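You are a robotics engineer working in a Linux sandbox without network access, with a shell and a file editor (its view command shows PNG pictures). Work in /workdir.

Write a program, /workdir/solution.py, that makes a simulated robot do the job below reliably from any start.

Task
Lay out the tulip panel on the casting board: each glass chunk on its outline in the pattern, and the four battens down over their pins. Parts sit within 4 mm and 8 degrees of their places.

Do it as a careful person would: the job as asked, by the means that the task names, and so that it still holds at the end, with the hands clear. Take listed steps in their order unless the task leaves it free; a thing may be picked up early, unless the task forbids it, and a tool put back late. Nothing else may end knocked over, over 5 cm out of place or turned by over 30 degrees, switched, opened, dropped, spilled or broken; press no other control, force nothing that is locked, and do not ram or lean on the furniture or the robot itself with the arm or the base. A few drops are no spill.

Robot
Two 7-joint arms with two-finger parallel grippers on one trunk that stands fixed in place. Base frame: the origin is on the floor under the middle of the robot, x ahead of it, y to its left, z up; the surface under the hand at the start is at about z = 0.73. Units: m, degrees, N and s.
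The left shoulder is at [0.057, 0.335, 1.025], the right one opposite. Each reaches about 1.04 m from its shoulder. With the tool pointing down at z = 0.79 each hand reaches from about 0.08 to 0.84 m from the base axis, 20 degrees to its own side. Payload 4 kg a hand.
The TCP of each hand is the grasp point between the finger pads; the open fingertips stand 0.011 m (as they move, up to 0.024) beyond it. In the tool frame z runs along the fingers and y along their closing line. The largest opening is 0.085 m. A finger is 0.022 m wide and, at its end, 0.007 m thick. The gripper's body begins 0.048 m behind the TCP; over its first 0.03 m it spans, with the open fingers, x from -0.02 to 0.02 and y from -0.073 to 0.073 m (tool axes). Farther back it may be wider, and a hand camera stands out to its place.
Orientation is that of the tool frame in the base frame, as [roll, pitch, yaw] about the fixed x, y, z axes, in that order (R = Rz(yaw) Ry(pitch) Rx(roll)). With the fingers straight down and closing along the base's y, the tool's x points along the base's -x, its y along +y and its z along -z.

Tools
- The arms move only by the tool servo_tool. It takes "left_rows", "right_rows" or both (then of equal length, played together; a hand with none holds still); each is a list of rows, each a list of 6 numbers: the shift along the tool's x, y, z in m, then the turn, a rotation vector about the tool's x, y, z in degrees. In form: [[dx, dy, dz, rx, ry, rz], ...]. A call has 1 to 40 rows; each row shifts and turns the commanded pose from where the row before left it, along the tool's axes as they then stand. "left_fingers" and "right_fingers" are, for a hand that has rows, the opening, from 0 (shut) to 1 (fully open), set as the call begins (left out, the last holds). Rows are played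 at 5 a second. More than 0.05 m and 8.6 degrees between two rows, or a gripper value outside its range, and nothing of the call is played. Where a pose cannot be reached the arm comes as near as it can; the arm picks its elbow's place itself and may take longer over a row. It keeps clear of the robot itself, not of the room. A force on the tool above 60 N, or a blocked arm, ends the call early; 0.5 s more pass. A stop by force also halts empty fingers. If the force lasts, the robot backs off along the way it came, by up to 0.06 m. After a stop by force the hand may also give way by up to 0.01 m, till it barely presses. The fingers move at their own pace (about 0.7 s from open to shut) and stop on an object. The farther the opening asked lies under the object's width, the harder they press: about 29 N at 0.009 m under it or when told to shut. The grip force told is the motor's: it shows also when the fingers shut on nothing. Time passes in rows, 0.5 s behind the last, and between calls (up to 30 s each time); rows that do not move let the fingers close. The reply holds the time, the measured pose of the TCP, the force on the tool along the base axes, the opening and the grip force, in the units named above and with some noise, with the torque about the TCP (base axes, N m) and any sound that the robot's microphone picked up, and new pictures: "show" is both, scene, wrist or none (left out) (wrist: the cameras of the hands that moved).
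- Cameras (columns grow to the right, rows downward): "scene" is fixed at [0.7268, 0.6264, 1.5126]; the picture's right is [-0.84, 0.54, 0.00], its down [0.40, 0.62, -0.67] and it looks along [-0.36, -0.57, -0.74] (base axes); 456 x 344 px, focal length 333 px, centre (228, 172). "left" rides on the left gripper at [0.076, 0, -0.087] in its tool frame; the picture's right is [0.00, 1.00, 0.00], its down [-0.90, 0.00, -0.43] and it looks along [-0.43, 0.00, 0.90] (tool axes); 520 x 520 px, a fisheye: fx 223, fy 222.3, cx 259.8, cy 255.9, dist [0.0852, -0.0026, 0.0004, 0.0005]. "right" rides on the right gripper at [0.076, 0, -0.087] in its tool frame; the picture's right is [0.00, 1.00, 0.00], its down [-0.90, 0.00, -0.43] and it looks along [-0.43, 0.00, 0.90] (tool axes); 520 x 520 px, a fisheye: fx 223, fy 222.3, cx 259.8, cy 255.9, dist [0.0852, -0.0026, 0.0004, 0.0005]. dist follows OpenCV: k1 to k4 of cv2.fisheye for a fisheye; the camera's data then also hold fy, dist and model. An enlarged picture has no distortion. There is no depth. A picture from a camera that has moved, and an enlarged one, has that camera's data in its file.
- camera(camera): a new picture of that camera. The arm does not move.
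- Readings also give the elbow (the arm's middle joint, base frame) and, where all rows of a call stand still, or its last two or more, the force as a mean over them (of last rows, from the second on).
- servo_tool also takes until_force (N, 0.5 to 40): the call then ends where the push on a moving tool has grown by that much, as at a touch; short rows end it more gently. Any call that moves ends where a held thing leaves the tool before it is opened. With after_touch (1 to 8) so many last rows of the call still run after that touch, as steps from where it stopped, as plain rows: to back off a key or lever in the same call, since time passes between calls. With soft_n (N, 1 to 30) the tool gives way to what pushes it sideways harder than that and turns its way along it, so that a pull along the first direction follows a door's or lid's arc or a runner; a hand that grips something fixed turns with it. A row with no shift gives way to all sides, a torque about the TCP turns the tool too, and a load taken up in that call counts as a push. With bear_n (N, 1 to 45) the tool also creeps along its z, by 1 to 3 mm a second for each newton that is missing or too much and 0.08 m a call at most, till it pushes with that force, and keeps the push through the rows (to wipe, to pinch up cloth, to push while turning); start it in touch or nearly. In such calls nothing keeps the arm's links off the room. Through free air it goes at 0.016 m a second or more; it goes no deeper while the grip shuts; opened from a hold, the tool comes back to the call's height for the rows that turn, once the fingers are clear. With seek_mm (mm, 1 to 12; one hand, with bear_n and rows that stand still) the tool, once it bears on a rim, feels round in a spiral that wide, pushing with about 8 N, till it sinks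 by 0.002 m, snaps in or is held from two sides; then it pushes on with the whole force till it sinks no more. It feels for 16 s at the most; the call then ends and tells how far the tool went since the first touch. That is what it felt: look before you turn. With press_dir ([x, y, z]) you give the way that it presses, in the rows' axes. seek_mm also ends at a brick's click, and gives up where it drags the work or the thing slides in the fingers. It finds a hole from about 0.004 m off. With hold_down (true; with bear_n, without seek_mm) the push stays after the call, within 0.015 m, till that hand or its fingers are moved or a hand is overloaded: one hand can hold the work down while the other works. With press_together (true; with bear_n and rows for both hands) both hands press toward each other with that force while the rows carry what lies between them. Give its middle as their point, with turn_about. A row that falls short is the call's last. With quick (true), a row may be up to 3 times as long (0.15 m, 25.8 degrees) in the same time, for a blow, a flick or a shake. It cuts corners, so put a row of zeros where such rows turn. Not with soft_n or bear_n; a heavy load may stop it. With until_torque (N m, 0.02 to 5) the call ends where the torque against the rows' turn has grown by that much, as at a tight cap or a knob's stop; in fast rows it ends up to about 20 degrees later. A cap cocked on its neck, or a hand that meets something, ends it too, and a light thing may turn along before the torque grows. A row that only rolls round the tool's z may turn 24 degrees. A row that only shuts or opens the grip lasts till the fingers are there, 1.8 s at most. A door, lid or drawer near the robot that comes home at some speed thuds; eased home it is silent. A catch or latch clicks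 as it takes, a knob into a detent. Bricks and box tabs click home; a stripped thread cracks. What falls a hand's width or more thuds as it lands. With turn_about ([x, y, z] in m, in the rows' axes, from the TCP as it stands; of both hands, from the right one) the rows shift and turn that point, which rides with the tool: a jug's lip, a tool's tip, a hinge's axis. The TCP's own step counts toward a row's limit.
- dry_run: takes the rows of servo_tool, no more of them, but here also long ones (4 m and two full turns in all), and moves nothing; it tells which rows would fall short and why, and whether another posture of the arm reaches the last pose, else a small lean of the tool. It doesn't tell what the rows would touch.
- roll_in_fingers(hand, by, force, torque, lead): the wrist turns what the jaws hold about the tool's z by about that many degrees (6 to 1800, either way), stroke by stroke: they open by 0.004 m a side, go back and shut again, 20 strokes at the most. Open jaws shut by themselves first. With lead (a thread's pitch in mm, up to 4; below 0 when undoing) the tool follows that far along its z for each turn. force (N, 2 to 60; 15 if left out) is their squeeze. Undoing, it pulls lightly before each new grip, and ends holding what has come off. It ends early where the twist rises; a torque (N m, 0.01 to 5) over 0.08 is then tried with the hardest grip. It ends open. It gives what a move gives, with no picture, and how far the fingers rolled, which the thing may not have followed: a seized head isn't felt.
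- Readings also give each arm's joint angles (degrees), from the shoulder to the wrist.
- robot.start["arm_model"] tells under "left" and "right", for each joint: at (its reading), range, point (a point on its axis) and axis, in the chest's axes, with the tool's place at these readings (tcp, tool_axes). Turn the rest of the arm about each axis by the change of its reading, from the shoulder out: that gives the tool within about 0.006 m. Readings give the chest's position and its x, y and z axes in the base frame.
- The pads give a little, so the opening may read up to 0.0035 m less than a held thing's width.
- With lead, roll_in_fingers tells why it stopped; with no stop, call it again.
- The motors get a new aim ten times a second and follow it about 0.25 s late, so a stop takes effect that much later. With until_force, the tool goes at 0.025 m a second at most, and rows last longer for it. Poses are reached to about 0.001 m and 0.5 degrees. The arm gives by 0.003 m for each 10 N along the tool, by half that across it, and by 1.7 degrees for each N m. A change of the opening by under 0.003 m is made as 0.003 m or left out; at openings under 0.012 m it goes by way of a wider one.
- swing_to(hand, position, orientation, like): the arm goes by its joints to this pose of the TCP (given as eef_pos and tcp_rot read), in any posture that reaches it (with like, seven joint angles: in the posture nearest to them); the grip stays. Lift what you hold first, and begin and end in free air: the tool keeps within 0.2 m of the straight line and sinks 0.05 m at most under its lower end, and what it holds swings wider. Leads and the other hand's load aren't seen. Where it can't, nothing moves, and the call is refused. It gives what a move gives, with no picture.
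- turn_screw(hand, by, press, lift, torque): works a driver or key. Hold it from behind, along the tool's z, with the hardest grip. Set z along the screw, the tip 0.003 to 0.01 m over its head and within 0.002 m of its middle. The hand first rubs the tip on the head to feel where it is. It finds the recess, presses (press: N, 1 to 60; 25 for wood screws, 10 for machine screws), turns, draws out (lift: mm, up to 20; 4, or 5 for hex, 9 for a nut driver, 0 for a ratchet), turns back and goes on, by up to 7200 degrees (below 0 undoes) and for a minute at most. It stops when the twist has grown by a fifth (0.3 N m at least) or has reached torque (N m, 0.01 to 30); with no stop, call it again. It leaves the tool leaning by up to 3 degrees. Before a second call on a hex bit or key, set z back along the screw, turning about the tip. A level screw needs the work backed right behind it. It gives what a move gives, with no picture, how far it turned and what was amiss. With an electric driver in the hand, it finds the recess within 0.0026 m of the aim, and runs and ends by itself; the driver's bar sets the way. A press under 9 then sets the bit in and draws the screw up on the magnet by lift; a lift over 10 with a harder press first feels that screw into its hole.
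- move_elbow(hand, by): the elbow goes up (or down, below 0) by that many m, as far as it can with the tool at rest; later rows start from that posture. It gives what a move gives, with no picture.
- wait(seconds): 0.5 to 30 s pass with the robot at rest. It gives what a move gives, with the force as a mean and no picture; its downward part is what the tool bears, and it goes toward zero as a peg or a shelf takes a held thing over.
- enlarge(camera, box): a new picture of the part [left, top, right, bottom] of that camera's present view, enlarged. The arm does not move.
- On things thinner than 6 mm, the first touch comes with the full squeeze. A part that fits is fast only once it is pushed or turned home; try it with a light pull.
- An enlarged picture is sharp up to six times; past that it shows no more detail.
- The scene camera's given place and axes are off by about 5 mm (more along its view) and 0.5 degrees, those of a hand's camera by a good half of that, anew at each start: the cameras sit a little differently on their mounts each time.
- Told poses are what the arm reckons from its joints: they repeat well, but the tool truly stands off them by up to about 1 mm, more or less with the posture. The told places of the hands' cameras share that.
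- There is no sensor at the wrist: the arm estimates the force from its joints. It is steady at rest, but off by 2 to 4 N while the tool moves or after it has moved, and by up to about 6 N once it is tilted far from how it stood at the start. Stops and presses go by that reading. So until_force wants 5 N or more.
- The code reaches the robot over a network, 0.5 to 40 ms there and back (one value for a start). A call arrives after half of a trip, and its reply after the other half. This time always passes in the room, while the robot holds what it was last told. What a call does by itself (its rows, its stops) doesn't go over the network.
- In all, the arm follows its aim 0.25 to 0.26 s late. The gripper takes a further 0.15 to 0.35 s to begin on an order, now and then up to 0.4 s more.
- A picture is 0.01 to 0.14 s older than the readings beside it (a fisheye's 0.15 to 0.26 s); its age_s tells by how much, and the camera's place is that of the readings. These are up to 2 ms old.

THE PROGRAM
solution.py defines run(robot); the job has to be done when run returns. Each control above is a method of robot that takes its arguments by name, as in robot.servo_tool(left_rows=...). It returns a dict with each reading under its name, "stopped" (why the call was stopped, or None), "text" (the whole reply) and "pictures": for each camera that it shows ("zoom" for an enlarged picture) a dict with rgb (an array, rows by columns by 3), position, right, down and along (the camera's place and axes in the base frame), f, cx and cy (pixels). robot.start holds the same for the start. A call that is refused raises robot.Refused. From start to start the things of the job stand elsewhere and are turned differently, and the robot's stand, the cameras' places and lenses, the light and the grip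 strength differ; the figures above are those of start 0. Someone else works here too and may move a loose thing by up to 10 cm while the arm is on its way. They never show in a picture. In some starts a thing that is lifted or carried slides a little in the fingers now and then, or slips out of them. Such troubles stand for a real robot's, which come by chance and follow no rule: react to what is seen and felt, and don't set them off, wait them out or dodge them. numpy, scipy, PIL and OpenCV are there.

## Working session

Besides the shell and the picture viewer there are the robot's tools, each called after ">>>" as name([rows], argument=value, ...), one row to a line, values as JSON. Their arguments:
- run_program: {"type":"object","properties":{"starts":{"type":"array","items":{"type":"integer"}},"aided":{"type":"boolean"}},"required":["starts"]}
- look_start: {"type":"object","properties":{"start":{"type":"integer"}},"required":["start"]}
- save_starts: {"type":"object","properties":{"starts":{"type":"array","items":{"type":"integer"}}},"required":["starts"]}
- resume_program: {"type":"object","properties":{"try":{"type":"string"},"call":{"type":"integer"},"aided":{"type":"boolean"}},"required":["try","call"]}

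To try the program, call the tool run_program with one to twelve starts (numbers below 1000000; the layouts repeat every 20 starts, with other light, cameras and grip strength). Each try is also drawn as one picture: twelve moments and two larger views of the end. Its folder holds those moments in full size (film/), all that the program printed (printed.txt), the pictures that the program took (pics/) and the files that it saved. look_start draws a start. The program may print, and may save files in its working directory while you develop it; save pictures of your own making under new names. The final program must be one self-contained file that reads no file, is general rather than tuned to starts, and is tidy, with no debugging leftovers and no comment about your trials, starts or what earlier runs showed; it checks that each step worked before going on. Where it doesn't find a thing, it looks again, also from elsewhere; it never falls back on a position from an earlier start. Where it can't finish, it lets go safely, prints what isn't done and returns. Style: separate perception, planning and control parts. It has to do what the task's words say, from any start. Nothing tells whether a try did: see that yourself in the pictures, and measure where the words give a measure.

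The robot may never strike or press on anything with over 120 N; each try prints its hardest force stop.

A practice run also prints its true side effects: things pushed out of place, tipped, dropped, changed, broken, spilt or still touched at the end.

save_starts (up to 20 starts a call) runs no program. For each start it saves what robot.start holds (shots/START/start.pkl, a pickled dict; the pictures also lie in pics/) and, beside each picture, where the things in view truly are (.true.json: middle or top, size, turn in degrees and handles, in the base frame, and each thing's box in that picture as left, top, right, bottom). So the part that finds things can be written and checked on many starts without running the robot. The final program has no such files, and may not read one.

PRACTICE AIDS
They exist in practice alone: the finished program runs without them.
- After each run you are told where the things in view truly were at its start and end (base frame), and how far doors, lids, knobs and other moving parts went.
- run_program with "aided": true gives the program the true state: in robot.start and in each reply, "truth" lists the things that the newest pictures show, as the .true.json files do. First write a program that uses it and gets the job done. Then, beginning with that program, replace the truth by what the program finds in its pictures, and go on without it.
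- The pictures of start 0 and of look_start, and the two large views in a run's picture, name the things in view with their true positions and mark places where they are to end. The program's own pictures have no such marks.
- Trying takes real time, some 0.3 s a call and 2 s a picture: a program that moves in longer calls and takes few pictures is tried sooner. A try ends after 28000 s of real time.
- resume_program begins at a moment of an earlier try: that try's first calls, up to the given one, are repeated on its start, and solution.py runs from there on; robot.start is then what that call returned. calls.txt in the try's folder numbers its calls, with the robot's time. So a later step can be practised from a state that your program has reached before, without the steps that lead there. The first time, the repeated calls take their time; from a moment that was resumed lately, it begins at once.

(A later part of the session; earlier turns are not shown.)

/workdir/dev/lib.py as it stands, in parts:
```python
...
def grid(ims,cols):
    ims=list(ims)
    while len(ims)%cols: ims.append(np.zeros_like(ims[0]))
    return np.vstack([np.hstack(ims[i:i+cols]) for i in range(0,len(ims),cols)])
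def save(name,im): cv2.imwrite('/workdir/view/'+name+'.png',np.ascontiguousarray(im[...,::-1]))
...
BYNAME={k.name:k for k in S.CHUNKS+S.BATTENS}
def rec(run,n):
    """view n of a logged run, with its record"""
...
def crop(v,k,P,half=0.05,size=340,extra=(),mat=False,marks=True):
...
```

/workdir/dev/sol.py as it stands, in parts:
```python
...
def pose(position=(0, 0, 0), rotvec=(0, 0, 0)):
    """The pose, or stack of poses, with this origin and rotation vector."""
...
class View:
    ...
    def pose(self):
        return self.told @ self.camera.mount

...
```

```bash
cd /workdir; cat src/d_motion.py src/e_plan.py
```

```text
# ======================================================================================
# Planning
# ======================================================================================

# ---- Ways for the arms ----------------------------------------------------------------

POINTING_DOWN = pose(rotvec=(0, np.pi, 0))
EASY_POSTURE = np.array([0, 25, 0, 90, 0, 65, 0]) * DEG
JOINT_MARGINS = np.array([5, 5, 5, 5, 5, 5, 6]) * DEG
LEAST_ELBOW_BEND, MOST_ELBOW_SWING = 22 * DEG, 85 * DEG


def heading_and_lean(tool):
    """Split a tool's orientation into a turn about the vertical and a lean that turns with it."""
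    turn = Rotation.from_matrix((tool @ POINTING_DOWN.T)[:3, :3])
    heading = wrapped(2 * np.arctan2(*turn.as_quat()[2:]))
    return heading, (Rotation.from_rotvec(-UP * heading) * turn).as_rotvec()


def route(start, goal, step=35 * MM, long_way=False):
    """The tool's poses, row by row, on a straight way. A part that is level at both ends stays so."""
    (heading, lean), (goal_heading, goal_lean) = heading_and_lean(start), heading_and_lean(goal)
    twist = wrapped(goal_heading - heading)
    if long_way:
        twist -= np.copysign(2 * np.pi, twist)
    shift = goal[:3, 3] - start[:3, 3]
    turn = abs(twist) + np.linalg.norm(goal_lean - lean)
    count = int(max(np.linalg.norm(shift) / step, turn / (8 * DEG))) + 1
    share = np.arange(1, count + 1)[:, None] / count
    return (pose(start[:3, 3] + share * shift, UP * (heading + share * twist))
            @ pose(rotvec=lean + share * (goal_lean - lean)) @ POINTING_DOWN)


def route_by(start, *legs):
    """The tool's poses along straight legs, each given as (goal, length of a row)."""
    starts = [start, *(goal for goal, _ in legs)]
    return np.concatenate([route(begin, *leg) for begin, leg in zip(starts, legs)])


def viewpoint(chain, target, heading, distance):
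    """A tool pose in the arm's reach from which its camera looks straight at the target; or None.

    The tool is upright and has the given heading, as nearly as the arm allows.
    """
    sideways = unit(np.cross(UP, target - chain.shoulder))
    for lean, twist in product((0, 14, -14, 28, -28), (0, 25, -25)):
        tool = pose(rotvec=sideways * lean * DEG) @ pose(rotvec=UP * (heading + twist * DEG))
        tool = tool @ POINTING_DOWN
        tool = shifted(tool, target - carry(tool @ CAMERA_ON_TOOL, UP[None] * distance)[0])
        if chain.posture_for(tool) is not None:
            return tool
    return None


class Chain:
    """An arm's joints, for foreseeing what the robot's controller will do with them."""

    def __init__(self, model, chest):
        self.modelled_at = np.radians(model["at"])
        self.points = carry(chest, np.array(model["point"]))
        self.axes = unit(np.array(model["axis"])) @ chest[:3, :3].T
        self.tool = chest @ frame(model["tcp"], *model["tool_axes"][:2])
        self.least, self.most = np.radians(model["range"]).T + [JOINT_MARGINS, -JOINT_MARGINS]
        self.least[3] = LEAST_ELBOW_BEND
        self.shoulder, elbow, wrist = self.points[1:6:2]
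        self.hand_length = np.linalg.norm(self.tool[:3, 3] - wrist)
        self.arm_length = np.linalg.norm(elbow - self.shoulder) + np.linalg.norm(wrist - elbow)
        self.easy_tool = self.forward(EASY_POSTURE)[0]

    def forward(self, joints):
        """The tool's pose and its Jacobian."""
        turns = pose(rotvec=self.axes * (joints - self.modelled_at)[:, None])
        turns[:, :3, 3] = self.points - np.einsum("nij,nj->ni", turns[:, :3, :3], self.points)
        links = np.array(list(accumulate(turns, np.matmul)))
        tool = links[-1] @ self.tool
        axes = np.einsum("nij,nj->ni", links[:, :3, :3], self.axes)
        points = np.einsum("nij,nj->ni", links[:, :3, :3], self.points) + links[:, :3, 3]
        return tool, np.hstack([np.cross(axes, tool[:3, 3] - points), axes]).T

    def follow(self, joints, path):
        """The posture after the path, by least joint motion; None where a joint would run out."""
        least, most = np.minimum(self.least, joints - DEG), np.maximum(self.most, joints + DEG)
        for goal in [*path, path[-1], path[-1]]:
            tool, jacobian = self.forward(joints)
            error = np.r_[goal[:3, 3] - tool[:3, 3], rotvec_of(goal @ inverse(tool))]
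            joints = joints + np.linalg.pinv(jacobian) @ error
            if (joints < least).any() or (joints > most).any():
                return None
        return joints if np.linalg.norm(error) < 2 * MM else None

    def way_to(self, joints, start, goal):
        """The path that strains the arm least, turning either way round, and the posture after it."""
        best = (np.inf, None, None)
        for long_way in (False, True):
            path = route(start, goal, long_way=long_way)
            ends = self.follow(joints, path) if len(path) * 2 * DEG < best[0] else None
            if ends is not None and abs(ends[2]) < MOST_ELBOW_SWING:
                strain = len(path) * 2 * DEG + abs(ends[2]) + 0.2 * abs(ends[6])
                best = min(best, (strain, path, ends), key=lambda way: way[0])
        return best[1:]

    def may_reach(self, tools):
        """A quick test of the wrist's distance alone."""
        wrists = tools[..., :3, 3] - self.hand_length * tools[..., :3, 2]
        distance = np.linalg.norm(wrists - self.shoulder, axis=-1)
        return (distance > 0.3 * self.arm_length) & (distance < 0.98 * self.arm_length)

    def posture_for(self, *goals):
        """An easy posture at the last of the tool poses, by way of the others; or None."""
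        joints = EASY_POSTURE if self.may_reach(np.array(goals)).all() else None
        for start, goal in zip([self.easy_tool, *goals], goals):
            if joints is not None:
                joints = self.way_to(joints, start, goal)[1]
        return joints


# ---- Ways to hold a part --------------------------------------------------------------

WIDEST_HOLD = 50 * MM
GRIP_DEPTHS = np.array([6, 8, 10, 13, 16, 20]) * MM
LEAST_PATCH, FULL_PATCH = 60 * MM ** 2, 280 * MM ** 2


def overlap(a, b):
    """The area that two convex sets of plane points share, and its corners."""
    area, corners = cv2.intersectConvexConvex(*(cv2.convexHull(np.float32(p / MM)) for p in (a, b)))
    return (area * MM ** 2, corners[:, 0] * MM) if area > 1 else (0.0, np.zeros((1, 2)))


def holds_from(kind, faces, tool):
    """Holds on two opposite faces with the tool turned this way: (pose, width, cost) each."""
    solid = kind.solid
    width = solid.offsets[faces].sum()
    on_face = np.abs(solid.corners @ solid.normals[faces].T - solid.offsets[faces]) < 1e-6
    area, common = overlap(*(solid.corners[on] @ tool[:3, [0, 2]] for on in on_face.T))
    if area < LEAST_PATCH:
        return
    pad = rectangle(PAD_WIDTH, PAD_LENGTH) - (0, PAD_LENGTH / 2)
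    across = solid.offsets[faces] @ (0.5, -0.5)
    for along in np.arange(-7, 8) * max(kind.radius / 10, 4 * MM):
        first_touch = overlap(common, rectangle(PAD_WIDTH, 1) + (along, 0))[1][:, 1].min()
        for tip in first_touch + GRIP_DEPTHS:
            area, patch = overlap(common, pad + (along, tip))
            if area > LEAST_PATCH:
                lever = np.linalg.norm(patch.mean(0)) / (0.5 * kind.radius)
                cost = 3 * max(0, 1 - area / FULL_PATCH) ** 2 + lever ** 2
                yield tool @ pose((along, across, tip - tip_reach(width))), width, cost


@cache
def holds_of(kind):
    """All sound holds on a part: the tool's poses in its frame, the widths and the costs."""
    normals, found = kind.solid.normals, []
    pairs = [list(faces) for faces in permutations(range(len(normals)), 2)
             if normals[faces[0]] @ normals[faces[1]] < -0.999
             and kind.solid.offsets[list(faces)].sum() < WIDEST_HOLD]
    for faces in pairs:
        closing = normals[faces[0]] - normals[faces[1]]
        square_on = kind.lengthwise if 0 in faces else UP
        for pitch in np.arange(0, 360, 15) * DEG:
            tool = frame((0, 0, 0), np.cross(closing, square_on), closing) @ pose(rotvec=(0, pitch, 0))
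            found += holds_from(kind, faces, tool)
    holds, widths, costs = map(np.array, zip(*found))
    roomy = gap([(PALM, holds)], [(kind.solid, pose())]) > 5 * MM
    return holds[roomy], widths[roomy], costs[roomy]


# ---- Moves ----------------------------------------------------------------------------

SLAB = box((-2000, 2000), (-2000, 2000), (-100, 0))
LEAST_SPARE, MOST_SPARE = 1.75 * MM, 7 * MM
MOST_LEAN = 52 * DEG
HOVER = 72 * MM
STAND_OFF = 140 * MM
MEETING_PLACE = np.array([0.45, 0, TABLE_Z + 0.11])


@dataclass
class Grip:
    """A hand's hold on a part, and how far its fingers open round it."""
    hand: str
    hold: np.ndarray
    width: float
    opening: float


@dataclass
class Move:
    """How a part is taken and put down; `meeting` is its pose if it changes hands on the way."""
    take: Grip
    put: Grip
    goal: np.ndarray
    meeting: np.ndarray = None


def backed(tools, distance):
    return tools @ pose((0, 0, -distance))


def strain(chain, tools):
    """What it costs an arm to lean and to stretch to these tool poses."""
    lean = np.arccos(np.clip(-tools[..., 2, 2], -1, 1))
    far = np.linalg.norm(tools[..., :2, 3] - chain.shoulder[:2], axis=-1)
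    return np.where((lean < MOST_LEAN) & chain.may_reach(tools), (lean / (25 * DEG)) ** 2 + far, np.inf)


def crowding(room, least, ample):
    return np.where(room > least, 3 * np.maximum(0, 1 - room / ample) ** 2, np.inf)


def cheapest(costs, surcharge, build, batch_size=250, most=4000):
    """What `build` makes of the cheapest option that it accepts; None if it accepts none.

    Options are indices into `costs`. The `surcharge` is dear to work out, so it is asked for in
    batches and only as long as an option may still win.
    """
    order = np.argsort(costs, axis=None)[:min(np.isfinite(costs).sum(), most)]
    least, best = np.inf, None
    for first in range(0, len(order), batch_size):
        batch = np.unravel_index(order[first:first + batch_size], costs.shape)
        if costs[batch][0] >= least:
            break
        totals = costs[batch] + surcharge(*batch)
        for i in np.argsort(totals):
            built = build(*(index[i] for index in batch)) if totals[i] < least else None
            if built is not None:
                least, best = totals[i], built
    return best


class Planner:
    """Plans the moves of one part among the other things, which are (solid, pose) pairs."""

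    def __init__(self, kind, things, board, chains):
        self.kind, self.board, self.chains = kind, board, chains
        self.parts = things
        self.things = things + [(PIN, board @ pose(foot)) for foot in PIN_FEET]
        self.holds, self.widths, self.costs = holds_of(kind)
        self.out_of_reach = set()

    def free(self, goals, margin, heed_pins=True):
        """Those of the goals at which the part would be clear of the others by the margin."""
        others = self.things if heed_pins else self.parts
        return goals[np.broadcast_to(gap([(self.kind.solid, goals)], others) > margin, len(goals))]

    def floors(self, lies=None):
        """What may be under the fingers. A tilted part lies across an edge, which it bridges."""
        under = pose(UP * (TABLE_Z + TRAY_HEIGHT))
        if lies is not None:
            normals = self.kind.solid.normals @ lies[:3, :3].T
            face = normals[:, 2].argmin()
            if normals[face, 2] > -np.cos(4 * DEG):
                side = np.cross(normals[face], UP)
                under = frame(lies[:3, 3] + normals[face] * self.kind.solid.offsets[face],
                              side, np.cross(side, normals[face]))
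        return [(SLAB, pose(UP * TABLE_Z)), (SLAB, under), (BOARD, self.board)]

    def fit_in(self, tools, widths, floors, least, ample):
        """What the lack of room round the hand costs, and how far its fingers may open there."""
        spots = tools[..., :3, 3].reshape(-1, 3)
        near = [(solid, lies) for solid, lies in self.things
                if solid.distance(carry(inverse(lies), spots)) < 0.1]
        room = gap(gripper(tools, widths), near)
        openings = widths + 2 * np.clip(room / 2, LEAST_SPARE, MOST_SPARE)
        above = gap(gripper(tools, widths) + gripper(tools, openings, ()), floors)
        return crowding(room, least, ample) + crowding(above, 2 * MM, 5.5 * MM) / 2, openings

    def taking(self, lies, index):
        return self.fit_in(lies @ self.holds[index], self.widths[index], self.floors(lies),
                           3 * MM, 14 * MM)

    def putting(self, goals, index):
        return self.fit_in(goals @ self.holds[index], self.widths[index], self.floors(), 0, 7 * MM)

    def grip(self, hand, index, fit):
        return Grip(hand, self.holds[index], self.widths[index], float(fit[1]))

    def reaches(self, hand, *stops):
        """Whether the arm gets to each of the (tool pose, distance) stops from that far back."""
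        for tool, distance in stops:
            key = (hand, distance, *(tool[:3, :3] * 10).round().ravel(), *(tool[:3, 3] * 20).round())
            if (key in self.out_of_reach
                    or self.chains[hand].posture_for(backed(tool, distance), tool,
                                                     shifted(tool, UP * HOVER)) is None):
                self.out_of_reach.add(key)
                return False
        return True

    def one_handed(self, lies, goals):
        """The best move of the part from where it lies to one of the goals; or None."""
        turns = 0.1 * angle_between(lies, goals)[:, None]
        costs = np.array([self.costs + turns + strain(self.chains[hand], lies @ self.holds)
                          + strain(self.chains[hand], goals[:, None] @ self.holds) for hand in HANDS])

        def surcharge(_, goal, index):
            return self.taking(lies, index)[0] + self.putting(goals[goal], index)[0]

        def build(side, goal, index):
            hand, goal, hold = HANDS[side], goals[goal], self.holds[index]
            if self.reaches(hand, (lies @ hold, HOVER), (goal @ hold, 0)):
                return Move(self.grip(hand, index, self.taking(lies, index)),
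                            self.grip(hand, index, self.putting(goal, index)), goal)
            return None

        return cheapest(costs, surcharge, build)

    def putting_down(self, grip, goals):
        """The best move of a part that is already held to one of the goals; or None."""
        tools = goals @ grip.hold
        costs, openings = self.fit_in(tools, np.full(len(goals), grip.width), self.floors(), 0, 14 * MM)

        def build(goal):
            put = Grip(grip.hand, grip.hold, grip.width, openings[goal])
            return Move(grip, put, goals[goal]) if self.reaches(grip.hand, (tools[goal], 0)) else None

        return cheapest(strain(self.chains[grip.hand], tools), costs.take, build)

    def two_handed(self, lies, goals):
        """The best move in which the part is turned over by changing hands in the air; or None."""
        for giver, taker in sorted((HANDS, HANDS[::-1]), key=lambda hands: np.linalg.norm(
                self.chains[hands[0]].shoulder - lies[:3, 3])):
            taking = self.costs + strain(self.chains[giver], lies @ self.holds)
            putting = self.costs + strain(self.chains[taker], goals[:, None] @ self.holds)
            first = np.flatnonzero(np.isfinite(taking))
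            goal, second = np.nonzero(np.isfinite(putting))
            if len(first) and len(second):
                costs = np.add.outer(taking[first] + self.taking(lies, first)[0],
                                     putting[goal, second] + self.putting(goals[goal], second)[0])
                move = self._hand_over(lies, (giver, first), (taker, second), goals[goal], costs)
                if move is not None:
                    return move
        return None

    def _hand_over(self, lies, giving, taking, goals, costs):
        """The cheapest pair of the two hands' holds in which they keep clear of each other."""
        (giver, first), (taker, second) = giving, taking
        a, b = self.holds[first, None], self.holds[None, second]
        lengthwise = np.cross(a[..., :3, 1], b[..., :3, 1])
        apart, wrists_apart = (((backed(a, back)[..., :3, 3] - backed(b, back)[..., :3, 3])
                                * lengthwise).sum(-1) for back in (0, 0.1))
        promising = (np.abs(apart) > PAD_WIDTH + 4 * MM) & (wrists_apart * np.sign(apart) > 40 * MM)

        def hand(index):
            return gripper(self.holds[index], self.widths[index] + 2 * MOST_SPARE)

        def surcharge(i, j):
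            return crowding(gap(hand(first[i]), hand(second[j])), 3 * MM, 8 * MM)

        def build(i, j):
            take, put = self.holds[first[i]], self.holds[second[j]]
            if self.reaches(giver, (lies @ take, HOVER)) and self.reaches(taker, (goals[j] @ put, 0)):
                for meeting in meetings(lies, take, put, giver):
                    if (self.reaches(giver, (meeting @ take, STAND_OFF))
                            and self.reaches(taker, (meeting @ put, STAND_OFF))):
                        return Move(self.grip(giver, first[i], self.taking(lies, first[i])),
                                    self.grip(taker, second[j], self.putting(goals[j], second[j])),
                                    goals[j], meeting)
            return None

        return cheapest(np.where(promising, costs, np.inf), surcharge, build, most=20000)


def meetings(lies, take, put, giver):
    """Poses of a part in the air at which the two hands lean alike, each from its own side."""
    held = frame((0, 0, 0), take[:3, 2] - put[:3, 2], take[:3, 2] + put[:3, 2])
    inward = -1 if giver == "left" else 1
    for share, angle in product((0.4, 0.7, 1), np.array([0, 30, -30, 60, -60]) * DEG):
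        place = MEETING_PLACE + (1 - share) * (lies[:3, 3] - MEETING_PLACE) * (1, 1, 0)
        yield frame(place, (np.sin(angle), inward * np.cos(angle), 0), -UP) @ inverse(held)
```

```bash
cd /workdir; cat src/f_control.py src/g_job.py
```

```text
# ======================================================================================
# Control
# ======================================================================================

SAFE_Z = TABLE_Z + 60 * MM
SWING_Z = TABLE_Z + 0.22
TOUCH_FORCE, SEATING_FORCE = 8, 14


class Trouble(Exception):
    """A step did not go as planned. The job answers by looking again and planning anew."""


class Hand:
    """One arm with its gripper and its camera."""

    def __init__(self, robot, name):
        self.robot, self.name = robot, name
        start = robot.start
        chest = frame(start["chest position"], *start["chest axes"][:2])
        self.chain = Chain(start["arm_model"][name], chest)
        self.camera = Camera()
        self.side = 1 if name == "left" else -1
        self.part = self.grip = None  # What the hand holds, and how.
        self._read(start)

    def _read(self, reply):
        turn = Rotation.from_euler("xyz", reply[f"{self.name}_tcp_rot"], degrees=True)
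        self.tool = pose(reply[f"{self.name}_eef_pos"], turn.as_rotvec())
        self.joints = np.radians(reply[f"{self.name}_joint angles"])
        self.width = reply[f"{self.name}_grip_width"]
        if self.part is not None and self.width < self.grip.width - 5 * MM:
            part, self.part = self.part, None
            part.last_seen = np.r_[self.tool[:2, 3], part.last_seen[2]]
            raise Trouble(f"the {part.kind.name} slipped out of the fingers")

    @property
    def heading(self):
        return heading_and_lean(self.tool)[0]

    def load(self, tools):
        """What the hand holds, as a list of (solid, pose), with the tool at these poses."""
        return [] if self.part is None else [(self.part.kind.solid, tools @ inverse(self.grip.hold))]

    def lifted(self, tools):
        """The tool poses, raised till the hand and its load clear all that lies on the table."""
        pieces = gripper(tools, self.width) + gripper(tools, 0.0, ()) + self.load(tools)
        return shifted(tools, np.maximum(0, SAFE_Z - lowest(pieces))[..., None] * UP)

    def is_at(self, goal, within=3 * MM):
        return (np.linalg.norm(goal[:3, 3] - self.tool[:3, 3]) < within
                and angle_between(goal, self.tool) < 2 * DEG)

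    def play(self, path, opening=None, **options):
        """Send the tool along the poses; gives the reason if the robot stopped early."""
        steps = inverse(np.array([self.tool, *path[:-1]])) @ path
        rows = np.hstack([steps[:, :3, 3], rotvec_of(steps) / DEG]).round(6).tolist()
        if opening is not None:
            options[f"{self.name}_fingers"] = float(np.clip(opening / FULL_OPENING, 0, 1))
        for first in range(0, len(rows), 40):
            reply = self.robot.servo_tool(**{f"{self.name}_rows": rows[first:first + 40]}, **options)
            self._read(reply)
            if reply["stopped"]:
                return reply["stopped"]
        return None

    def open_to(self, opening):
        self.play([self.tool], opening)

    def rise(self):
        top = self.lifted(self.tool)
        if not self.is_at(top):
            self.play(route(self.tool, top, 15 * MM))

    def back_off(self, distance):
        self.play(route(self.tool, backed(self.tool, distance), 15 * MM))

    def travel(self, goal, opening=None):
        """Rise clear of the work and go to the goal, or to the lowest safe place above it."""
        self.rise()
        goal = self.lifted(goal)
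        path, _ = self.chain.way_to(self.joints, self.tool, goal)
        if path is not None:
            stopped = self.play([*self.lifted(path), goal], opening)
            if self.is_at(goal):
                return
            if stopped and "force" in stopped:
                raise Trouble(f"the {self.name} hand was stopped: {stopped}")
        self._swing(goal)
        stopped = self.play([*route(self.tool, goal), goal], opening)
        if not self.is_at(goal):
            raise Trouble(f"the {self.name} hand did not get there: {stopped}")

    def _swing(self, goal):
        """Rise, and take an easy posture high above the goal."""
        start, end = (shifted(tool, UP * max(0, SWING_Z - tool[2, 3])) for tool in (self.tool, goal))
        posture = self.chain.posture_for(goal, end)
        if posture is None:
            raise Trouble(f"the {self.name} hand can't reach that far")
        self.play(route(self.tool, start))
        turn = Rotation.from_matrix(end[:3, :3]).as_euler("xyz", degrees=True)
        try:
            self._read(self.robot.swing_to(hand=self.name, position=end[:3, 3].tolist(),
                                           orientation=turn.tolist(),
                                           like=np.degrees(posture).tolist()))
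        except self.robot.Refused as refusal:
            raise Trouble(f"the {self.name} arm can't swing there: {refusal}") from None

    def rest(self):
        """Withdraw to the arm's own side, clear of the work and of the other arm."""
        place = np.array([0.38, 0.52 * self.side, TABLE_Z + 0.3])
        if np.linalg.norm(self.tool[:3, 3] - place) > 30 * MM:
            heading = self.heading if abs(self.heading) > 60 * DEG else np.pi
            self.travel(pose(place, UP * heading) @ POINTING_DOWN)

    def take(self, part, grip, lies):
        """From straight behind it, feel the way to the grip on the part, and shut the fingers."""
        tool = lies @ grip.hold
        distance = np.linalg.norm(tool[:3, 3] - self.tool[:3, 3])
        path = route_by(self.tool, (backed(tool, 0.7 * distance), 10 * MM), (tool, 4 * MM), (tool, MM))
        self.play(path, until_force=TOUCH_FORCE)
        if self.is_at(tool, 2 * MM):
            self.open_to(0)
            if -4 * MM < self.width - grip.width < 2 * MM:
                self.part, self.grip, part.lies = part, grip, None
                return
            self.open_to(grip.opening)
        self.back_off(distance)
        raise Trouble(f"the {self.name} hand did not get hold of the {part.kind.name}")

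    def lower(self, goal, aside=np.zeros(3), force=TOUCH_FORCE):
        """Feel down till the load bears; gives how far above its goal it then is.

        Till just above the pins the load keeps `aside` of its goal.
        """
        tool = goal @ self.grip.hold
        above = shifted(tool, UP * (PIN_HEIGHT + 4 * MM))
        path = route_by(self.tool, (self.lifted(shifted(tool, aside)), 10 * MM),
                        (shifted(above, aside), 5 * MM), (above, 2 * MM), (above, MM),
                        (shifted(tool, UP * -4 * MM), 1.6 * MM))
        self.play(path, until_force=force)
        return self.tool[2, 3] - tool[2, 3]

    def let_go(self, opening):
        """Open the fingers; the part is then taken to lie where the hand had it."""
        part, self.part = self.part, None
        part.lies = self.tool @ inverse(self.grip.hold)
        part.last_seen = part.lies[:3, 3]
        self.open_to(opening)

    def look(self, half_size=None):
        """A new picture: the middle of the camera's view enlarged, or all of it."""
        if half_size is None:
            picture = self.robot.camera(camera=self.name)["pictures"][self.name]
        else:
            part = [260 - half_size, 256 - half_size, 260 + half_size, 256 + half_size]
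            picture = self.robot.enlarge(camera=self.name, box=part)["pictures"]["zoom"]
        return View(picture, self.camera, gripper(self.tool, self.width, [PALM]))


# ======================================================================================
# The job
# ======================================================================================

GOOD, ALLOWED = (2.5 * MM, 4 * DEG), (4 * MM, 8 * DEG)
MOST_TRIES = 7
SURVEY_REACH = 0.24


class Job:
    """Lays out the panel: looks, plans one move, makes it, and checks it."""

    def __init__(self, robot):
        self.robot = robot
        self.hands = {name: Hand(robot, name) for name in HANDS}
        self.chains = {name: hand.chain for name, hand in self.hands.items()}
        self.bench = Bench()

    # ---- Looking

    def use(self, name):
        """The named hand, with the other one out of its way."""
        for other in self.hands.values():
            if other.name != name:
                other.rest()
        return self.hands[name]

    def nearer_hand(self, point):
        return self.use("left" if point[1] > 0 else "right")

    def look(self, hand, half_size=None):
        view = hand.look(half_size)
        view.board = self.bench.board
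        return view

    def look_at(self, hand, target, headings, distance, half_size):
        """Views of the target from those of the headings that the arm can take."""
        views, headings = [], list(headings)
        while headings:
            heading = min(headings, key=lambda h: abs(wrapped(h - hand.heading)))
            headings.remove(heading)
            tool = viewpoint(hand.chain, target, heading, distance)
            if tool is not None:
                hand.travel(tool, FULL_OPENING)
                views.append(self.look(hand, half_size))
        return views

    def calibrate(self, hand):
        """Learn how the hand's camera sits and what it takes for white, from views of the board."""
        sightings = []
        for heading in np.array([45, 135, -135, -45]) * DEG * hand.side:
            target = self.bench.board[:3, 3] + 40 * MM * np.array([np.cos(2 * heading + 1),
                                                                   np.sin(3 * heading), 0])
            for view in self.look_at(hand, target, [heading], 0.24, 165):
                board = track_board(view, self.bench.board, self.bench.others(), WIDE_TRACK, False)
                if board is not None:
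                    sightings.append((view, board))
        if len(sightings) < 3:
            raise Trouble("the casting board was not seen well")
        hand.camera.mount, self.bench.board = fit_mount(*zip(*sightings))
        hand.camera.white = np.median([paper_white(view, self.bench.board) for view, _ in sightings], 0)

    def find_board(self, hand):
        """Look for the board from above, in more and more places, till its print is made out."""
        for x, y, heading in (*self.bench.board[:2, 3], 180), (0.45, 0, 90), (0.45, 0.15, -90):
            tool = viewpoint(hand.chain, np.array([x, y, TABLE_Z]), heading * DEG, 0.34)
            if tool is not None:
                hand.travel(tool)
                view = self.look(hand)
                rough = search_board(view)[0]
                covers = [(solid, rough @ inverse(self.bench.board) @ lies)
                          for solid, lies in self.bench.others() if self.bench.is_on_board(lies)]
                board = track_board(view, rough, covers + hand.load(hand.tool), WIDE_TRACK)
                if board is not None:
                    self.bench.move_board(pose(board[:3, 3], UP * yaw_of(board)))
                    return
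        raise Trouble("the casting board was not found")

    def survey(self, centre):
        """Look over a stretch of the table from three sides."""
        centre = np.r_[centre[:2], LEVELS[1]]
        hand = self.nearer_hand(centre)
        views = self.look_at(hand, centre, np.array([60, 180, -60]) * DEG, 0.31, 140)
        if views:
            self.bench.revise(views, centre, SURVEY_REACH)

    def search(self, part):
        """Survey where the part was last seen, then farther and farther off, till it is found."""
        near = self.bench.board[:3, 3] if part.last_seen is None else part.last_seen
        spots = level_grid((0.32, -0.48), (0.7, 0.5), 0.24, LEVELS[1]).reshape(-1, 3)
        for centre in [near, *sorted(spots, key=lambda spot: np.linalg.norm(spot - near))]:
            self.survey(centre)
            if part.lies is not None:
                return
        part.tries = MOST_TRIES
        raise Trouble(f"the {part.kind.name} was not found")

    def study(self, part):
        """Measure the part closely from both its long sides, wherever it may have got to."""
        kind = part.kind
        for _ in range(3):
            if part.lies is None:
                self.search(part)
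            centre, lengthwise = part.lies[:3, 3], part.lies[:3, :3] @ kind.lengthwise
            headings = np.arctan2(lengthwise[1], lengthwise[0]) + np.array([90, -90]) * DEG
            views = self.look_at(self.nearer_hand(centre), centre, headings,
                                 0.16 + 0.55 * kind.radius, 140 if kind.is_batten else 115)
            if (self.bench.find(part, views, centre, 0.06 + kind.radius)
                    and np.linalg.norm(part.lies[:3, 3] - centre) < 30 * MM):
                return
        raise Trouble(f"the {kind.name} could not be measured")

    # ---- Moving parts

    def planner(self, part):
        return Planner(part.kind, self.bench.others(part), self.bench.board, self.chains)

    def parking(self, planner, near):
        """Free, level poses for the planner's part, at the few spots nearest to a point."""
        turns = pose(rotvec=np.arange(0, 360, 30)[:, None] * DEG * UP)
        spots = sorted(self.bench.level_spots, key=lambda spot: np.linalg.norm(spot - near))
        goals = np.array([shifted(turn, spot + UP * planner.kind.height / 2)
                          for spot in spots for turn in turns])
        return planner.free(goals, 12 * MM)[:48]

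    def pick(self, part, grip):
        """Hover over the part, see that it is still there, and take it."""
        hand = self.use(grip.hand)
        hand.travel(backed(part.lies @ grip.hold, HOVER), grip.opening)
        if not self.bench.confirm(part, [self.look(hand, None if part.kind.is_batten else 130)]):
            raise Trouble(f"the {part.kind.name} is no longer where it was")
        hand.take(part, grip, part.lies)

    def hand_over(self, move):
        """Pass the part from one hand to the other, which takes it by two other faces."""
        giver, taker = self.hands[move.take.hand], self.hands[move.put.hand]
        part = giver.part
        giver.rise()
        giver.play(route(giver.tool, shifted(giver.tool, UP * (move.meeting[2, 3] - SAFE_Z))))
        giver.travel(move.meeting @ move.take.hold)
        taker.travel(backed(move.meeting @ move.put.hold, STAND_OFF), move.put.width + 2 * MOST_SPARE)
        self.look(taker, 130)
        taker.take(part, move.put, giver.tool @ inverse(move.take.hold))
        giver.let_go(move.take.width + 2 * MOST_SPARE)
        part.lies = None
        giver.back_off(STAND_OFF)
        giver.rest()

    def put_home(self, hand, move):
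        """Hover over the part's place, take a new bearing on the board, and lower the part."""
        kind = hand.part.kind
        on_board = inverse(self.planned_board) @ move.goal
        aside = np.zeros(3)
        for _ in range(4):
            hand.travel(self.bench.board @ on_board @ hand.grip.hold)
            if not self.bench.follow_board(self.look(hand), hand.load(hand.tool)):
                self.find_board(hand)
                continue
            goal = self.bench.board @ on_board
            if kind.is_batten:
                aside = 2.5 * MM * unit((goal[:3, 3] - self.bench.board[:3, 3]) * (1, 1, 0))
            if hand.lower(goal, aside, SEATING_FORCE if kind.is_batten else TOUCH_FORCE) < 2.5 * MM:
                hand.let_go(move.put.opening)
                return
            if not kind.is_batten:
                break
        raise Trouble(f"the {kind.name} would not go down in its place")

    def put_aside(self, hand, move):
        hand.travel(move.goal @ hand.grip.hold)
        hand.lower(move.goal)
        hand.let_go(move.put.opening)

    def check(self, hand, part):
        """Look at a part that has just been let go in its place."""
        part.lies = laid_flat(part.kind, part.lies, LEVELS[2:])
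        views = self.look_at(hand, part.lies[:3, 3], [hand.heading], 0.2 + 0.4 * part.kind.radius, 150)
        if not (views and self.bench.follow_board(views[0]) and self.bench.confirm(part, views)):
            self.study(part)

    def lay(self, part):
        """Bring the part to its place, or to a spot from which that is easier."""
        self.study(part)
        if self.bench.is_home(part, *GOOD):
            return
        planner = self.planner(part)
        self.planned_board = self.bench.board
        homes = planner.free(self.bench.homes(part.kind), -2 * MM, heed_pins=False)
        for goals in (homes, self.parking(planner, MEETING_PLACE)) if len(homes) else ():
            move = planner.one_handed(part.lies, goals) or planner.two_handed(part.lies, goals)
            if move is not None:
                break
        else:
            part.passed_over += 1
            raise Trouble(f"no way was found to move the {part.kind.name}")
        self.pick(part, move.take)
        if move.meeting is not None:
            self.hand_over(move)
        hand = self.hands[move.put.hand]
        if goals is homes:
            self.put_home(hand, move)
            self.check(hand, part)
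        else:
            self.put_aside(hand, move)

    def empty_hands(self):
        """Put down whatever a hand still holds, at a free spot."""
        for name, hand in self.hands.items():
            if hand.part is not None:
                self.use(name)
                planner = self.planner(hand.part)
                move = planner.putting_down(hand.grip, self.parking(planner, hand.tool[:3, 3]))
                if move is not None:
                    self.put_aside(hand, move)

    # ---- The whole

    def prepare(self):
        self.bench.board = search_board(View(self.robot.start["pictures"]["scene"], Camera()))[0]
        for name in HANDS[::-1]:
            hand = self.use(name)
            try:
                self.calibrate(hand)
            except Trouble:
                self.find_board(hand)
                self.calibrate(hand)
            self.survey(self.bench.board[:3, 3] + (0, 0.3 * hand.side, 0))

    def next_part(self, parts):
        """Chunks come before battens, and short battens before the long ones that flank them."""
        due = [part for part in parts if part.tries < MOST_TRIES and not self.bench.is_home(part, *GOOD)]
        return min(due, default=None, key=lambda part: (part.kind.is_batten, part.passed_over,
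                                                        part.kind.is_batten * part.kind.radius))

    def inspect(self, parts):
        """Look over the whole board from two sides and bring all that lies on it up to date."""
        hand = self.nearer_hand(self.bench.board[:3, 3])
        headings = yaw_of(self.bench.board) + np.array([90, -90]) * DEG
        views = self.look_at(hand, self.bench.board[:3, 3], headings, 0.26, 140)
        if not all([self.bench.follow_board(view) for view in views]):
            self.find_board(hand)
        for part in parts:
            if self.bench.is_home(part, *ALLOWED) and not self.bench.confirm(part, views):
                self.study(part)

    def lay_all(self, parts):
        for _ in range(4):
            while (part := self.next_part(parts)) is not None:
                part.tries += 1
                try:
                    self.lay(part)
                except Trouble as trouble:
                    print(f"Trying again: {trouble}.")
                    self.empty_hands()
            self.inspect(parts)
            if self.next_part(parts) is None:
                return

    def do(self):
        self.prepare()
        self.lay_all([part for part in self.bench.parts if not part.kind.is_batten])
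        self.lay_all(self.bench.parts)


def run(robot):
    job = Job(robot)
    try:
        job.do()
    except Trouble as trouble:
        print(f"Stopping: {trouble}.")
    job.empty_hands()
    for hand in job.hands.values():
        hand.rest()
    left = [part.kind.name for part in job.bench.parts if not job.bench.is_home(part, *ALLOWED)]
    print(f"Not done: {', '.join(left)}." if left else "The panel is laid out.")
```

```bash
cd /workdir; cat dev/wrap.py dev/lib.py dev/mk.sh dev/t_plan.py; cat solution.py | tail -70; ls runs; cat runs/015_start45/studies.txt
```

```text
"""Development wrapper: logs what the program does (and the truth in aided runs) to log.txt / views/."""
import os,pickle,time,traceback,copy,sys
import numpy as np, cv2
np.set_printoptions(precision=1,suppress=True,linewidth=200)
def wrap(S,robot,entry=None):
    cv2.setNumThreads(1)
    os.makedirs('views',exist_ok=True); F=open('log.txt','w',buffering=1); t0=time.time()
    st=dict(n=0,calls=0,truth={},time=0.0,job=None,stack=[])
    def log(*a): print(f"{time.time()-t0:5.0f} r{st['time']:4.0f} c{st['calls']:<3}",*a,file=F)
    def note_truth(r):
        T=r.get('truth')
        if not T: return
        if isinstance(T,dict): T=[t for v in T.values() for t in v]
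        st['now']=T
    note_truth(robot.start); st.setdefault('now',[])
    KIND={k.colour+' glass chunk':k for k in S.CHUNKS}; KIND.update({k.name:k for k in S.BATTENS})
    def bbmid(k,P):
        o=k.solid.outline; mid=(o.min(0)+o.max(0))/2; return S.carry(P,np.array([[*mid,0]]))[0]
    def vs(k,P):
        if P is None: return 'None'
        s=f"at{(P[:3,3]*1000).round().astype(int)} t{np.degrees(np.arccos(np.clip(P[2,2],-1,1))):.0f}"
        ts=[t for t in st['now'] if KIND.get(t['name']) is k]
        if not ts: return s
        t=min(ts,key=lambda t:np.linalg.norm(bbmid(k,P)-t['centre']))
        A=k.nearest_alike(P,S.pose(t['centre'],[0,0,np.radians(t['yaw'])]))
        return s+f"/{t['tilt']} err{(bbmid(k,A)-t['centre'])*1000} y{np.degrees(S.wrapped(S.yaw_of(A)-np.radians(t['yaw']))):.0f}"
    def bvs(B):
        ts=[t for t in st['now'] if t['name']=='casting board']
        s=f"{B[:3,3]*1000} y{np.degrees(S.yaw_of(B)):.2f}"
        return s+(f" err{(B[:2,3]-ts[0]['centre'][:2])*1000}" if ts else '')
    class R:
        Refused=robot.Refused; start=robot.start
        def __getattr__(self,name):
            def call(**kw):
                st['calls']+=1; r=getattr(robot,name)(**kw); note_truth(r); st['time']=r.get('time',st['time']); st['last']=r
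                if name=='swing_to': log('  swing',kw['hand'])
                if r.get('stopped') and ('as much as was asked' not in r['stopped'] or st['stack'][-1:]!=['lower']): log('  STOP',st['stack'][-1:],r['stopped'][:230])
                snd=[l for l in r.get('text','').split('\n') if 'sound' in l or 'heard' in l]
                if snd: log('  SOUND',snd)
                return r
            return call
    def patch(cls,name,after=None,before=None):
        f=getattr(cls,name)
        def g(*a,**k):
            b=before(*a,**k) if before else None
            st['stack'].append(name)
            try: r=f(*a,**k)
            except S.Trouble as e:
                if not getattr(e,'logged',0): log('  TROUBLE',name,e); e.logged=1
                raise
            finally: st['stack'].pop()
            if after: after(r,b,*a,**k)
            return r
        setattr(cls,name,g)
    def looked(v,b,job,hand,*a):
        st['n']+=1; v.number=st['n']; w=copy.copy(v); w.cache={}; w.camera=dict(mount=v.camera.mount,white=v.camera.white); w.hand=None
        d=dict(w.__dict__); d['rgb']=cv2.imencode('.png',v.rgb)[1]
        names=[p.kind.name for p in job.bench.parts]
        pickle.dump(dict(view=d,tool=hand.tool,width=hand.width,hand=hand.name,stack=list(st['stack']),truth=st['now'],board=job.bench.board,parts=[(p.kind.name,p.lies) for p in job.bench.parts],
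            load=hand.part and (hand.part.kind.name,hand.grip.hold),current=st.get('cur')),open(f"views/{st['n']:03}.pkl",'wb'))
    patch(S.Job,'look',looked)
    nums=lambda V:'v'+','.join(str(getattr(v,'number','?')) for v in V)
    ag=S.agreement
    def agreement(*a,**k): st['ag']=r=ag(*a,**k); return r
    S.agreement=agreement
    patch(S,'find_part',lambda r,b,k,V,*a,**kw:(r[0] is not None or 'study' in st['stack']) and log('  find',k.name,nums(V),f'{r[1]:.2f}',vs(k,r[0])))
    patch(S.Bench,'confirm',lambda r,b,B,p,V:log('  confirm' if r else '  NOT confirmed',p.kind.name,nums(V),f"{st['ag']:.2f}",'moved',(p.lies-b)[:3,3]*1000,vs(p.kind,p.lies),
        ('home %.1f %.1f'%min((d*1000,np.degrees(a)) for d,a in [p.kind.apart(p.lies,B.board@pl) for pl in p.kind.places]) if B.is_on_board(p.lies) else '')),lambda B,p,V:p.lies)
    patch(S.Bench,'follow_board',lambda r,b,B,v,*a:log('  board' if r else '  NO board',nums([v]),bvs(B.board)))
    patch(S.Job,'calibrate',lambda r,b,J,h:log('calibrated',h.name,h.camera.mount[:3,3]*1000,np.degrees(S.rotvec_of(h.camera.mount)).round(2).tolist(),h.camera.white.round(2).tolist(),bvs(J.bench.board)))
    patch(S.Job,'find_board',lambda r,b,J,h:log('FOUND board',bvs(J.bench.board)))
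    def start_lay(J,p): st['cur']=p.kind.name; log('LAY',p.kind.name,p.tries)
    patch(S.Job,'lay',None,start_lay)
    for n in ('survey','search','inspect','empty_hands','hand_over','put_aside'): patch(S.Job,n,None,lambda J,*a,n=n:log(n,*[x for x in a if isinstance(x,np.ndarray)]))
    for n in ('study','pick','put_home','check'): patch(S.Job,n)
    def lean(T): return round(np.degrees(np.arccos(-T[2,2].clip(-1,1))))
    def gd(k,g,at):
        tip=S.carry(g.hold,S.UP[None]*S.tip_reach(g.width))[0]
        return f'{g.hand[0]} lean{lean(at@g.hold)} spare{(g.opening-g.width)*500:.1f} tip{(tip*1000).round().astype(int)}'
    for n in ('one_handed','two_handed'): patch(S.Planner,n,lambda m,b,P,lies,goals,n=n:log('  '+n,m and gd(P.kind,m.take,lies)+' > '+gd(P.kind,m.put,m.goal)))
    patch(S.Hand,'take',lambda r,b,h,p,g,lies:log('  took',f'w{(h.width-g.width)*1000:.1f}',(S.inverse(lies@g.hold)@h.tool)[:3,3]*1000))
    patch(S.Hand,'lower',lambda r,b,h,goal,*a:log('  lowered',(h.tool-goal@h.grip.hold)[:3,3]*1000,np.degrees(S.rotvec_of(h.tool@S.inverse(goal@h.grip.hold))),'F',np.array(st['last'][h.name+'_ft_force']),bool(st['last']['stopped'])))
    patch(S.Hand,'travel')
    try: (entry or S.run)(R())
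    except Exception: log(traceback.format_exc()); raise
    finally: log('END')
import glob,types,pickle,json,sys,time
import numpy as np, cv2
np.set_printoptions(precision=2,suppress=True,linewidth=170)
def source(): return ''.join(open(f).read() for f in sorted(glob.glob('/workdir/src/*.py')))
open('/workdir/dev/sol.py','w').write(source())
sys.path.insert(0,'/workdir/dev')
import sol as S
from scipy.spatial.transform import Rotation as Rot
def tool_of(r,h): return S.pose(r[h+'_eef_pos'],Rot.from_euler('xyz',r[h+'_tcp_rot'],degrees=True).as_rotvec())
def mkview(r,h,cam,key=None,rr=None):
    rr=rr or r
    return S.View(r['pictures'][key or h],cam,S.gripper(tool_of(rr,h),rr[h+'_grip_width'],[S.PALM]))
def truth(s):
    T={}
    for cam in ['scene','left','right']:
        for t in json.load(open(f'/workdir/shots/{s%20}/pics/000_{cam}.true.json'))['things']: T[(t['name'],tuple(t['centre']))]=t
    return list(T.values())
def grid(ims,cols):
    ims=list(ims)
    while len(ims)%cols: ims.append(np.zeros_like(ims[0]))
    return np.vstack([np.hstack(ims[i:i+cols]) for i in range(0,len(ims),cols)])
def save(name,im): cv2.imwrite('/workdir/view/'+name+'.png',np.ascontiguousarray(im[...,::-1]))
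KIND={k.colour+' glass chunk':k for k in S.CHUNKS}; KIND.update({k.name:k for k in S.BATTENS})
def true_pose(t):
    k=KIND[t['name']]; o=k.solid.outline; mid=(o.min(0)+o.max(0))/2
    return S.pose(t['centre'],[0,0,np.radians(t['yaw'])])@S.pose([-mid[0],-mid[1],0])
def true_board(T):
    t=[t for t in T if t['name']=='casting board'][0]
    return S.pose([*t['centre'][:2],0.748],[0,0,np.radians(t['yaw'])])
def load(run):
    L=pickle.load(open(run+'/views.pkl','rb'))
    for t,h,v in L: v.cache={}; v.hand=S.gripper(v.tool,v.opening,[S.PALM])
    return L,truth(int(run.split('start')[-1]))
SURV=sorted(glob.glob('/workdir/runs/00[89]_start*'))
def draw(im,v,solid,P,col=(255,255,255),k=1):
    for a,b,_,_ in solid.edges:
        p=v.project(S.carry(P,np.linspace(solid.corners[a],solid.corners[b],6)))
        cv2.polylines(im,[np.round((p+0.5)*k*16-8).astype(np.int32)],False,col,1,cv2.LINE_AA,4)
def loadcal(run):
    L,T=load(run); C=pickle.load(open('/workdir/dev/cal.pkl','rb'))
    for t,h,v in L: v.camera.mount,v.camera.white,v.board=C[run,h]
    return L,T,{h:C[run,h][2] for h in S.HANDS}
PAL={'red':(255,0,0),'orange':(255,140,0),'brown':(120,60,0),'yellow':(255,255,0),'green':(0,220,0),'teal':(0,220,220),'blue':(0,60,255),'purple':(160,0,255),'pink':(255,140,200),'cream':(255,255,255),'wood':(200,170,110)}
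def matim(v):
    M=S.material_maps(v); return (sum(M[k][...,None]*np.array(c) for k,c in PAL.items()).clip(0,255)*(0.3+0.7*v.clear[...,None])).astype(np.uint8)
BYNAME={k.name:k for k in S.CHUNKS+S.BATTENS}
def rec(run,n):
    """view n of a logged run, with its record"""
    import os
    d=pickle.load(open((run if '/' in run else glob.glob('/workdir/runs/'+run+'*')[0])+f'/views/{n:03}.pkl','rb'))
    v=S.View.__new__(S.View); v.__dict__.update(d['view']); v.rgb=cv2.imdecode(v.rgb,-1); v.camera=S.Camera(**v.camera); v.cache={}
    v.hand=S.gripper(d['tool'],d['width'],[S.PALM]); v.d=d
    v.covers=[(BYNAME[n].solid,P) for n,P in d['parts'] if P is not None]
    v.load=[(BYNAME[d['load'][0]].solid,d['tool']@S.inverse(d['load'][1]))] if d['load'] else []
    return v
def others(v,name): return [(BYNAME[n].solid,P) for n,P in v.d['parts'] if P is not None and n!=name]
def part_of(v,name): return [P for n,P in v.d['parts'] if n==name][0]
def crop(v,k,P,half=0.05,size=340,extra=(),mat=False,marks=True):
    c=v.project(P[None,:3,3])[0]; r=half/v.pixel_size(P[:3,3]); s=size/(2*r)
    M=np.array([[s,0,size/2-0.5-s*c[0]],[0,s,size/2-0.5-s*c[1]]])
    im=cv2.warpAffine(matim(v) if mat else np.clip((v.rgb/255.)**0.8*255*1.1,0,255).astype(np.uint8),M,(size,size),flags=cv2.INTER_CUBIC)
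    f=lambda X:tuple(np.round((M@np.r_[v.project(X[None])[0],1])*16).astype(int))
    if marks:
        for X in S.carry(P,k.solid.corners): cv2.circle(im,f(X),24,(255,255,255),-1,cv2.LINE_AA,4)
        spots,across,sure,_=S.colour_border(k,P,v,())
        if len(spots):
            off,plain=S.border_offsets(S.material_maps(v)[k.colour],v,spots,across,0.003)
            for X,a,o,p,su in zip(spots,across,off,plain,sure):
                if su*p>0.1: cv2.line(im,f(X),f(X+a*o),(0,255,255),1,cv2.LINE_AA,4); cv2.circle(im,f(X),14,(0,0,0),-1,cv2.LINE_AA,4)
    return im
#!/bin/bash
# builds the development solution.py: a frozen copy of the sources plus the logging wrapper
cd /workdir; n=sol_$(date +%H%M%S); mkdir -p dev/builds; cat src/*.py > dev/builds/$n.py; cp dev/builds/$n.py dev/sol.py
cat > solution.py <<E2
import sys
sys.path[:0]=['/workdir/dev','/workdir/dev/builds']
import $n as S, wrap
def run(robot): wrap.wrap(S,robot)
E2
python -c "import sys; sys.path.insert(0,'/workdir/dev'); import sol"
from lib import *
import pickle
FOUND={}
def parts_of(s):
    T=truth(s); B=true_board(T); out=[]
    for t in T:
        if t['name'] not in KIND: continue
        k=KIND[t['name']]; P=true_pose(t); o=k.solid.outline; mid=(o.min(0)+o.max(0))/2
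        if t['tilt']>80:
            best=None
            for r in k.rests[1:]:
                if abs(r[2,2])>0.1: continue
                z=S.carry(r,np.array([[*mid,0]]))[0]
                e=min(abs(t['centre'][2]-z[2]-l) for l in (0.73,0.74))
                if best is None or e<best[0]: best=(e,r,z)
            _,r,z=best; R=S.pose(rotvec=S.UP*(np.radians(t['yaw'])-S.yaw_of(r)))@r; R[:3,3]=0
            P=S.shifted(R,np.array(t['centre'])-S.carry(R,np.array([[*mid,0]]))[0])
        elif t['tilt']>2:
            f=[q for q in T if q['name']==('batten board' if k.is_batten else 'felt board')]
            f=np.array(f[0]['centre']) if f else B[:3,3]+[0,-0.29 if k.is_batten else 0.31,0]
            d=(np.array(t['centre'])-f)[:2]/[0.131,0.157]; a=np.argmax(abs(d)); u=np.zeros(3); u[a]=np.sign(d[a])
            if k.is_batten: u=P[:3,1]*np.sign(P[1,1])*-1
            P=S.turned(P,np.cross(S.UP,u)*np.radians(t['tilt'])); P=S.shifted(P,S.UP*(0.73-S.lowest([(k.solid,P)])))
        out.append([k,P,t['tilt']])
    order=S.CHUNKS+S.BATTENS[::-1]
    return sorted(out,key=lambda p:order.index(p[0])),B
def lean(T): return round(np.degrees(np.arccos(-T[2,2].clip(-1,1))))
def chains_of(s):
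    r=pickle.load(open(f'/workdir/shots/{s}/start.pkl','rb')); chest=S.frame(r['chest position'],*r['chest axes'][:2])
    return {h:S.Chain(r['arm_model'][h],chest) for h in S.HANDS}
if __name__=='__main__':
  for s in map(int,sys.argv[1:]):
    P,B=parts_of(s); C=chains_of(s); line=[]; t0=time.time()
    for p in P:
        k,lies,tl=p; t1=time.time()
        pl=S.Planner(k,[(q[0].solid,q[1]) for q in P if q is not p],B,C)
        goals=pl.free(np.array([B@pc@sy for pc in k.places for sy in k.symmetries]),-0.002,False)
        m=pl.one_handed(lies,goals) or pl.two_handed(lies,goals)
        if m is None: line.append(f'{k.name[:4]}(t{tl}):NONE'); p[1]=goals[0]; continue
        def d(g,at):
            tip=S.carry(g.hold,S.UP[None]*S.tip_reach(g.width))[0]
            return f'{g.hand[0]}{lean(at@g.hold)}/{(g.opening-g.width)*500:.0f}'
        tip=S.carry(m.put.hold,S.UP[None]*S.tip_reach(m.put.width))[0]
        if s==0 or tl or m.take.hand!=('right' if k.is_batten else 'left') or lean(m.goal@m.put.hold) or m.take.opening-m.take.width<0.009 or time.time()-t1>4:
          line.append(f'{k.name[:4]}(t{tl}):{d(m.take,lies)}>{d(m.put,m.goal)} d{(k.height/2-tip[2])*1000:.0f} o{np.hypot(*tip[:2])*1000:.0f} {time.time()-t1:.0f}s')
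        p[1]=m.goal
    print(s,round(time.time()-t0),' | '.join(line),flush=True)
import sys,time
sys.path[:0]=['/workdir/dev']
import numpy as np
import sol as S, wrap
def collect(robot):
    S.Bench.revise=lambda *a:None
    T=robot.start['truth']
    if isinstance(T,dict): T=[t for v in T.values() for t in v]
    T=list({(t['name'],tuple(t['centre'])):t for t in T}.values())
    KIND={k.colour+' glass chunk':k for k in S.CHUNKS}; KIND.update({k.name:k for k in S.BATTENS})
    job=S.Job(robot); job.prepare()
    for t in sorted([t for t in T if t['name'] in KIND],key=lambda t:-t['centre'][1]):
        k=KIND[t['name']]; c=np.array(t['centre'])
        if not (t['tilt'] or c[2]<0.75 or k.colour in ('brown','cream','green','yellow') or np.random.rand()<0.4): continue
        a=np.radians(t['yaw'])+np.arctan2(k.lengthwise[1],k.lengthwise[0])
        V=job.look_at(job.nearer_hand(c),c,a+np.array([90,-90])*S.DEG,0.16+0.55*k.radius,140 if k.is_batten else 115)
        open('studies.txt','a').write(repr((k.name,[v.number for v in V],t['centre']))+'\n')
def run(robot): wrap.wrap(S,robot,collect)
002_start4
003_start0
004_start0
005_start0
006_start0
007_start0
008_start0
008_start3
009_start22
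009_start24
009_start25
009_start30
009_start31
009_start33
009_start35
009_start37
010_start6
011_start0
011_start1
012_start0
013_start0
014_start0
015_start43
015_start45
015_start48
015_start50
015_start53
015_start55
('purple chunk', [15, 16], [0.303, 0.399, 0.744])
('pink chunk', [17, 18], [0.548, 0.371, 0.751])
('green chunk', [19, 20], [0.388, 0.336, 0.751])
('yellow chunk', [21, 22], [0.433, 0.245, 0.751])
('cream chunk', [23, 24], [0.36, 0.204, 0.751])
('brown chunk', [25, 26], [0.433, 0.149, 0.751])
('orange chunk', [27, 28], [0.399, 0.089, 0.741])
('long batten', [29, 30], [0.433, -0.37, 0.752])
('short batten', [31, 32], [0.506, -0.458, 0.749])
```

```bash
cd /workdir; cat > dev/t1.py <<'E'
from lib import *
ims=[]
for run in ('015_start45','015_start50'):
    for l in open(f'runs/{run}/studies.txt'):
        name,nums,c=eval(l)
        if name.split()[0] not in('brown','cream','green','short','yellow','purple'): continue
        for n in nums:
            v=rec(run,n); ims.append(crop(v,BYNAME[name],S.pose(c),0.05 if 'chunk' in name else 0.1,250,marks=False))
save('a',grid(ims[:24],6))
E
cd dev; sed -i 's#runs/#/workdir/runs/#' t1.py; python t1.py
```

```text
(no output)
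```

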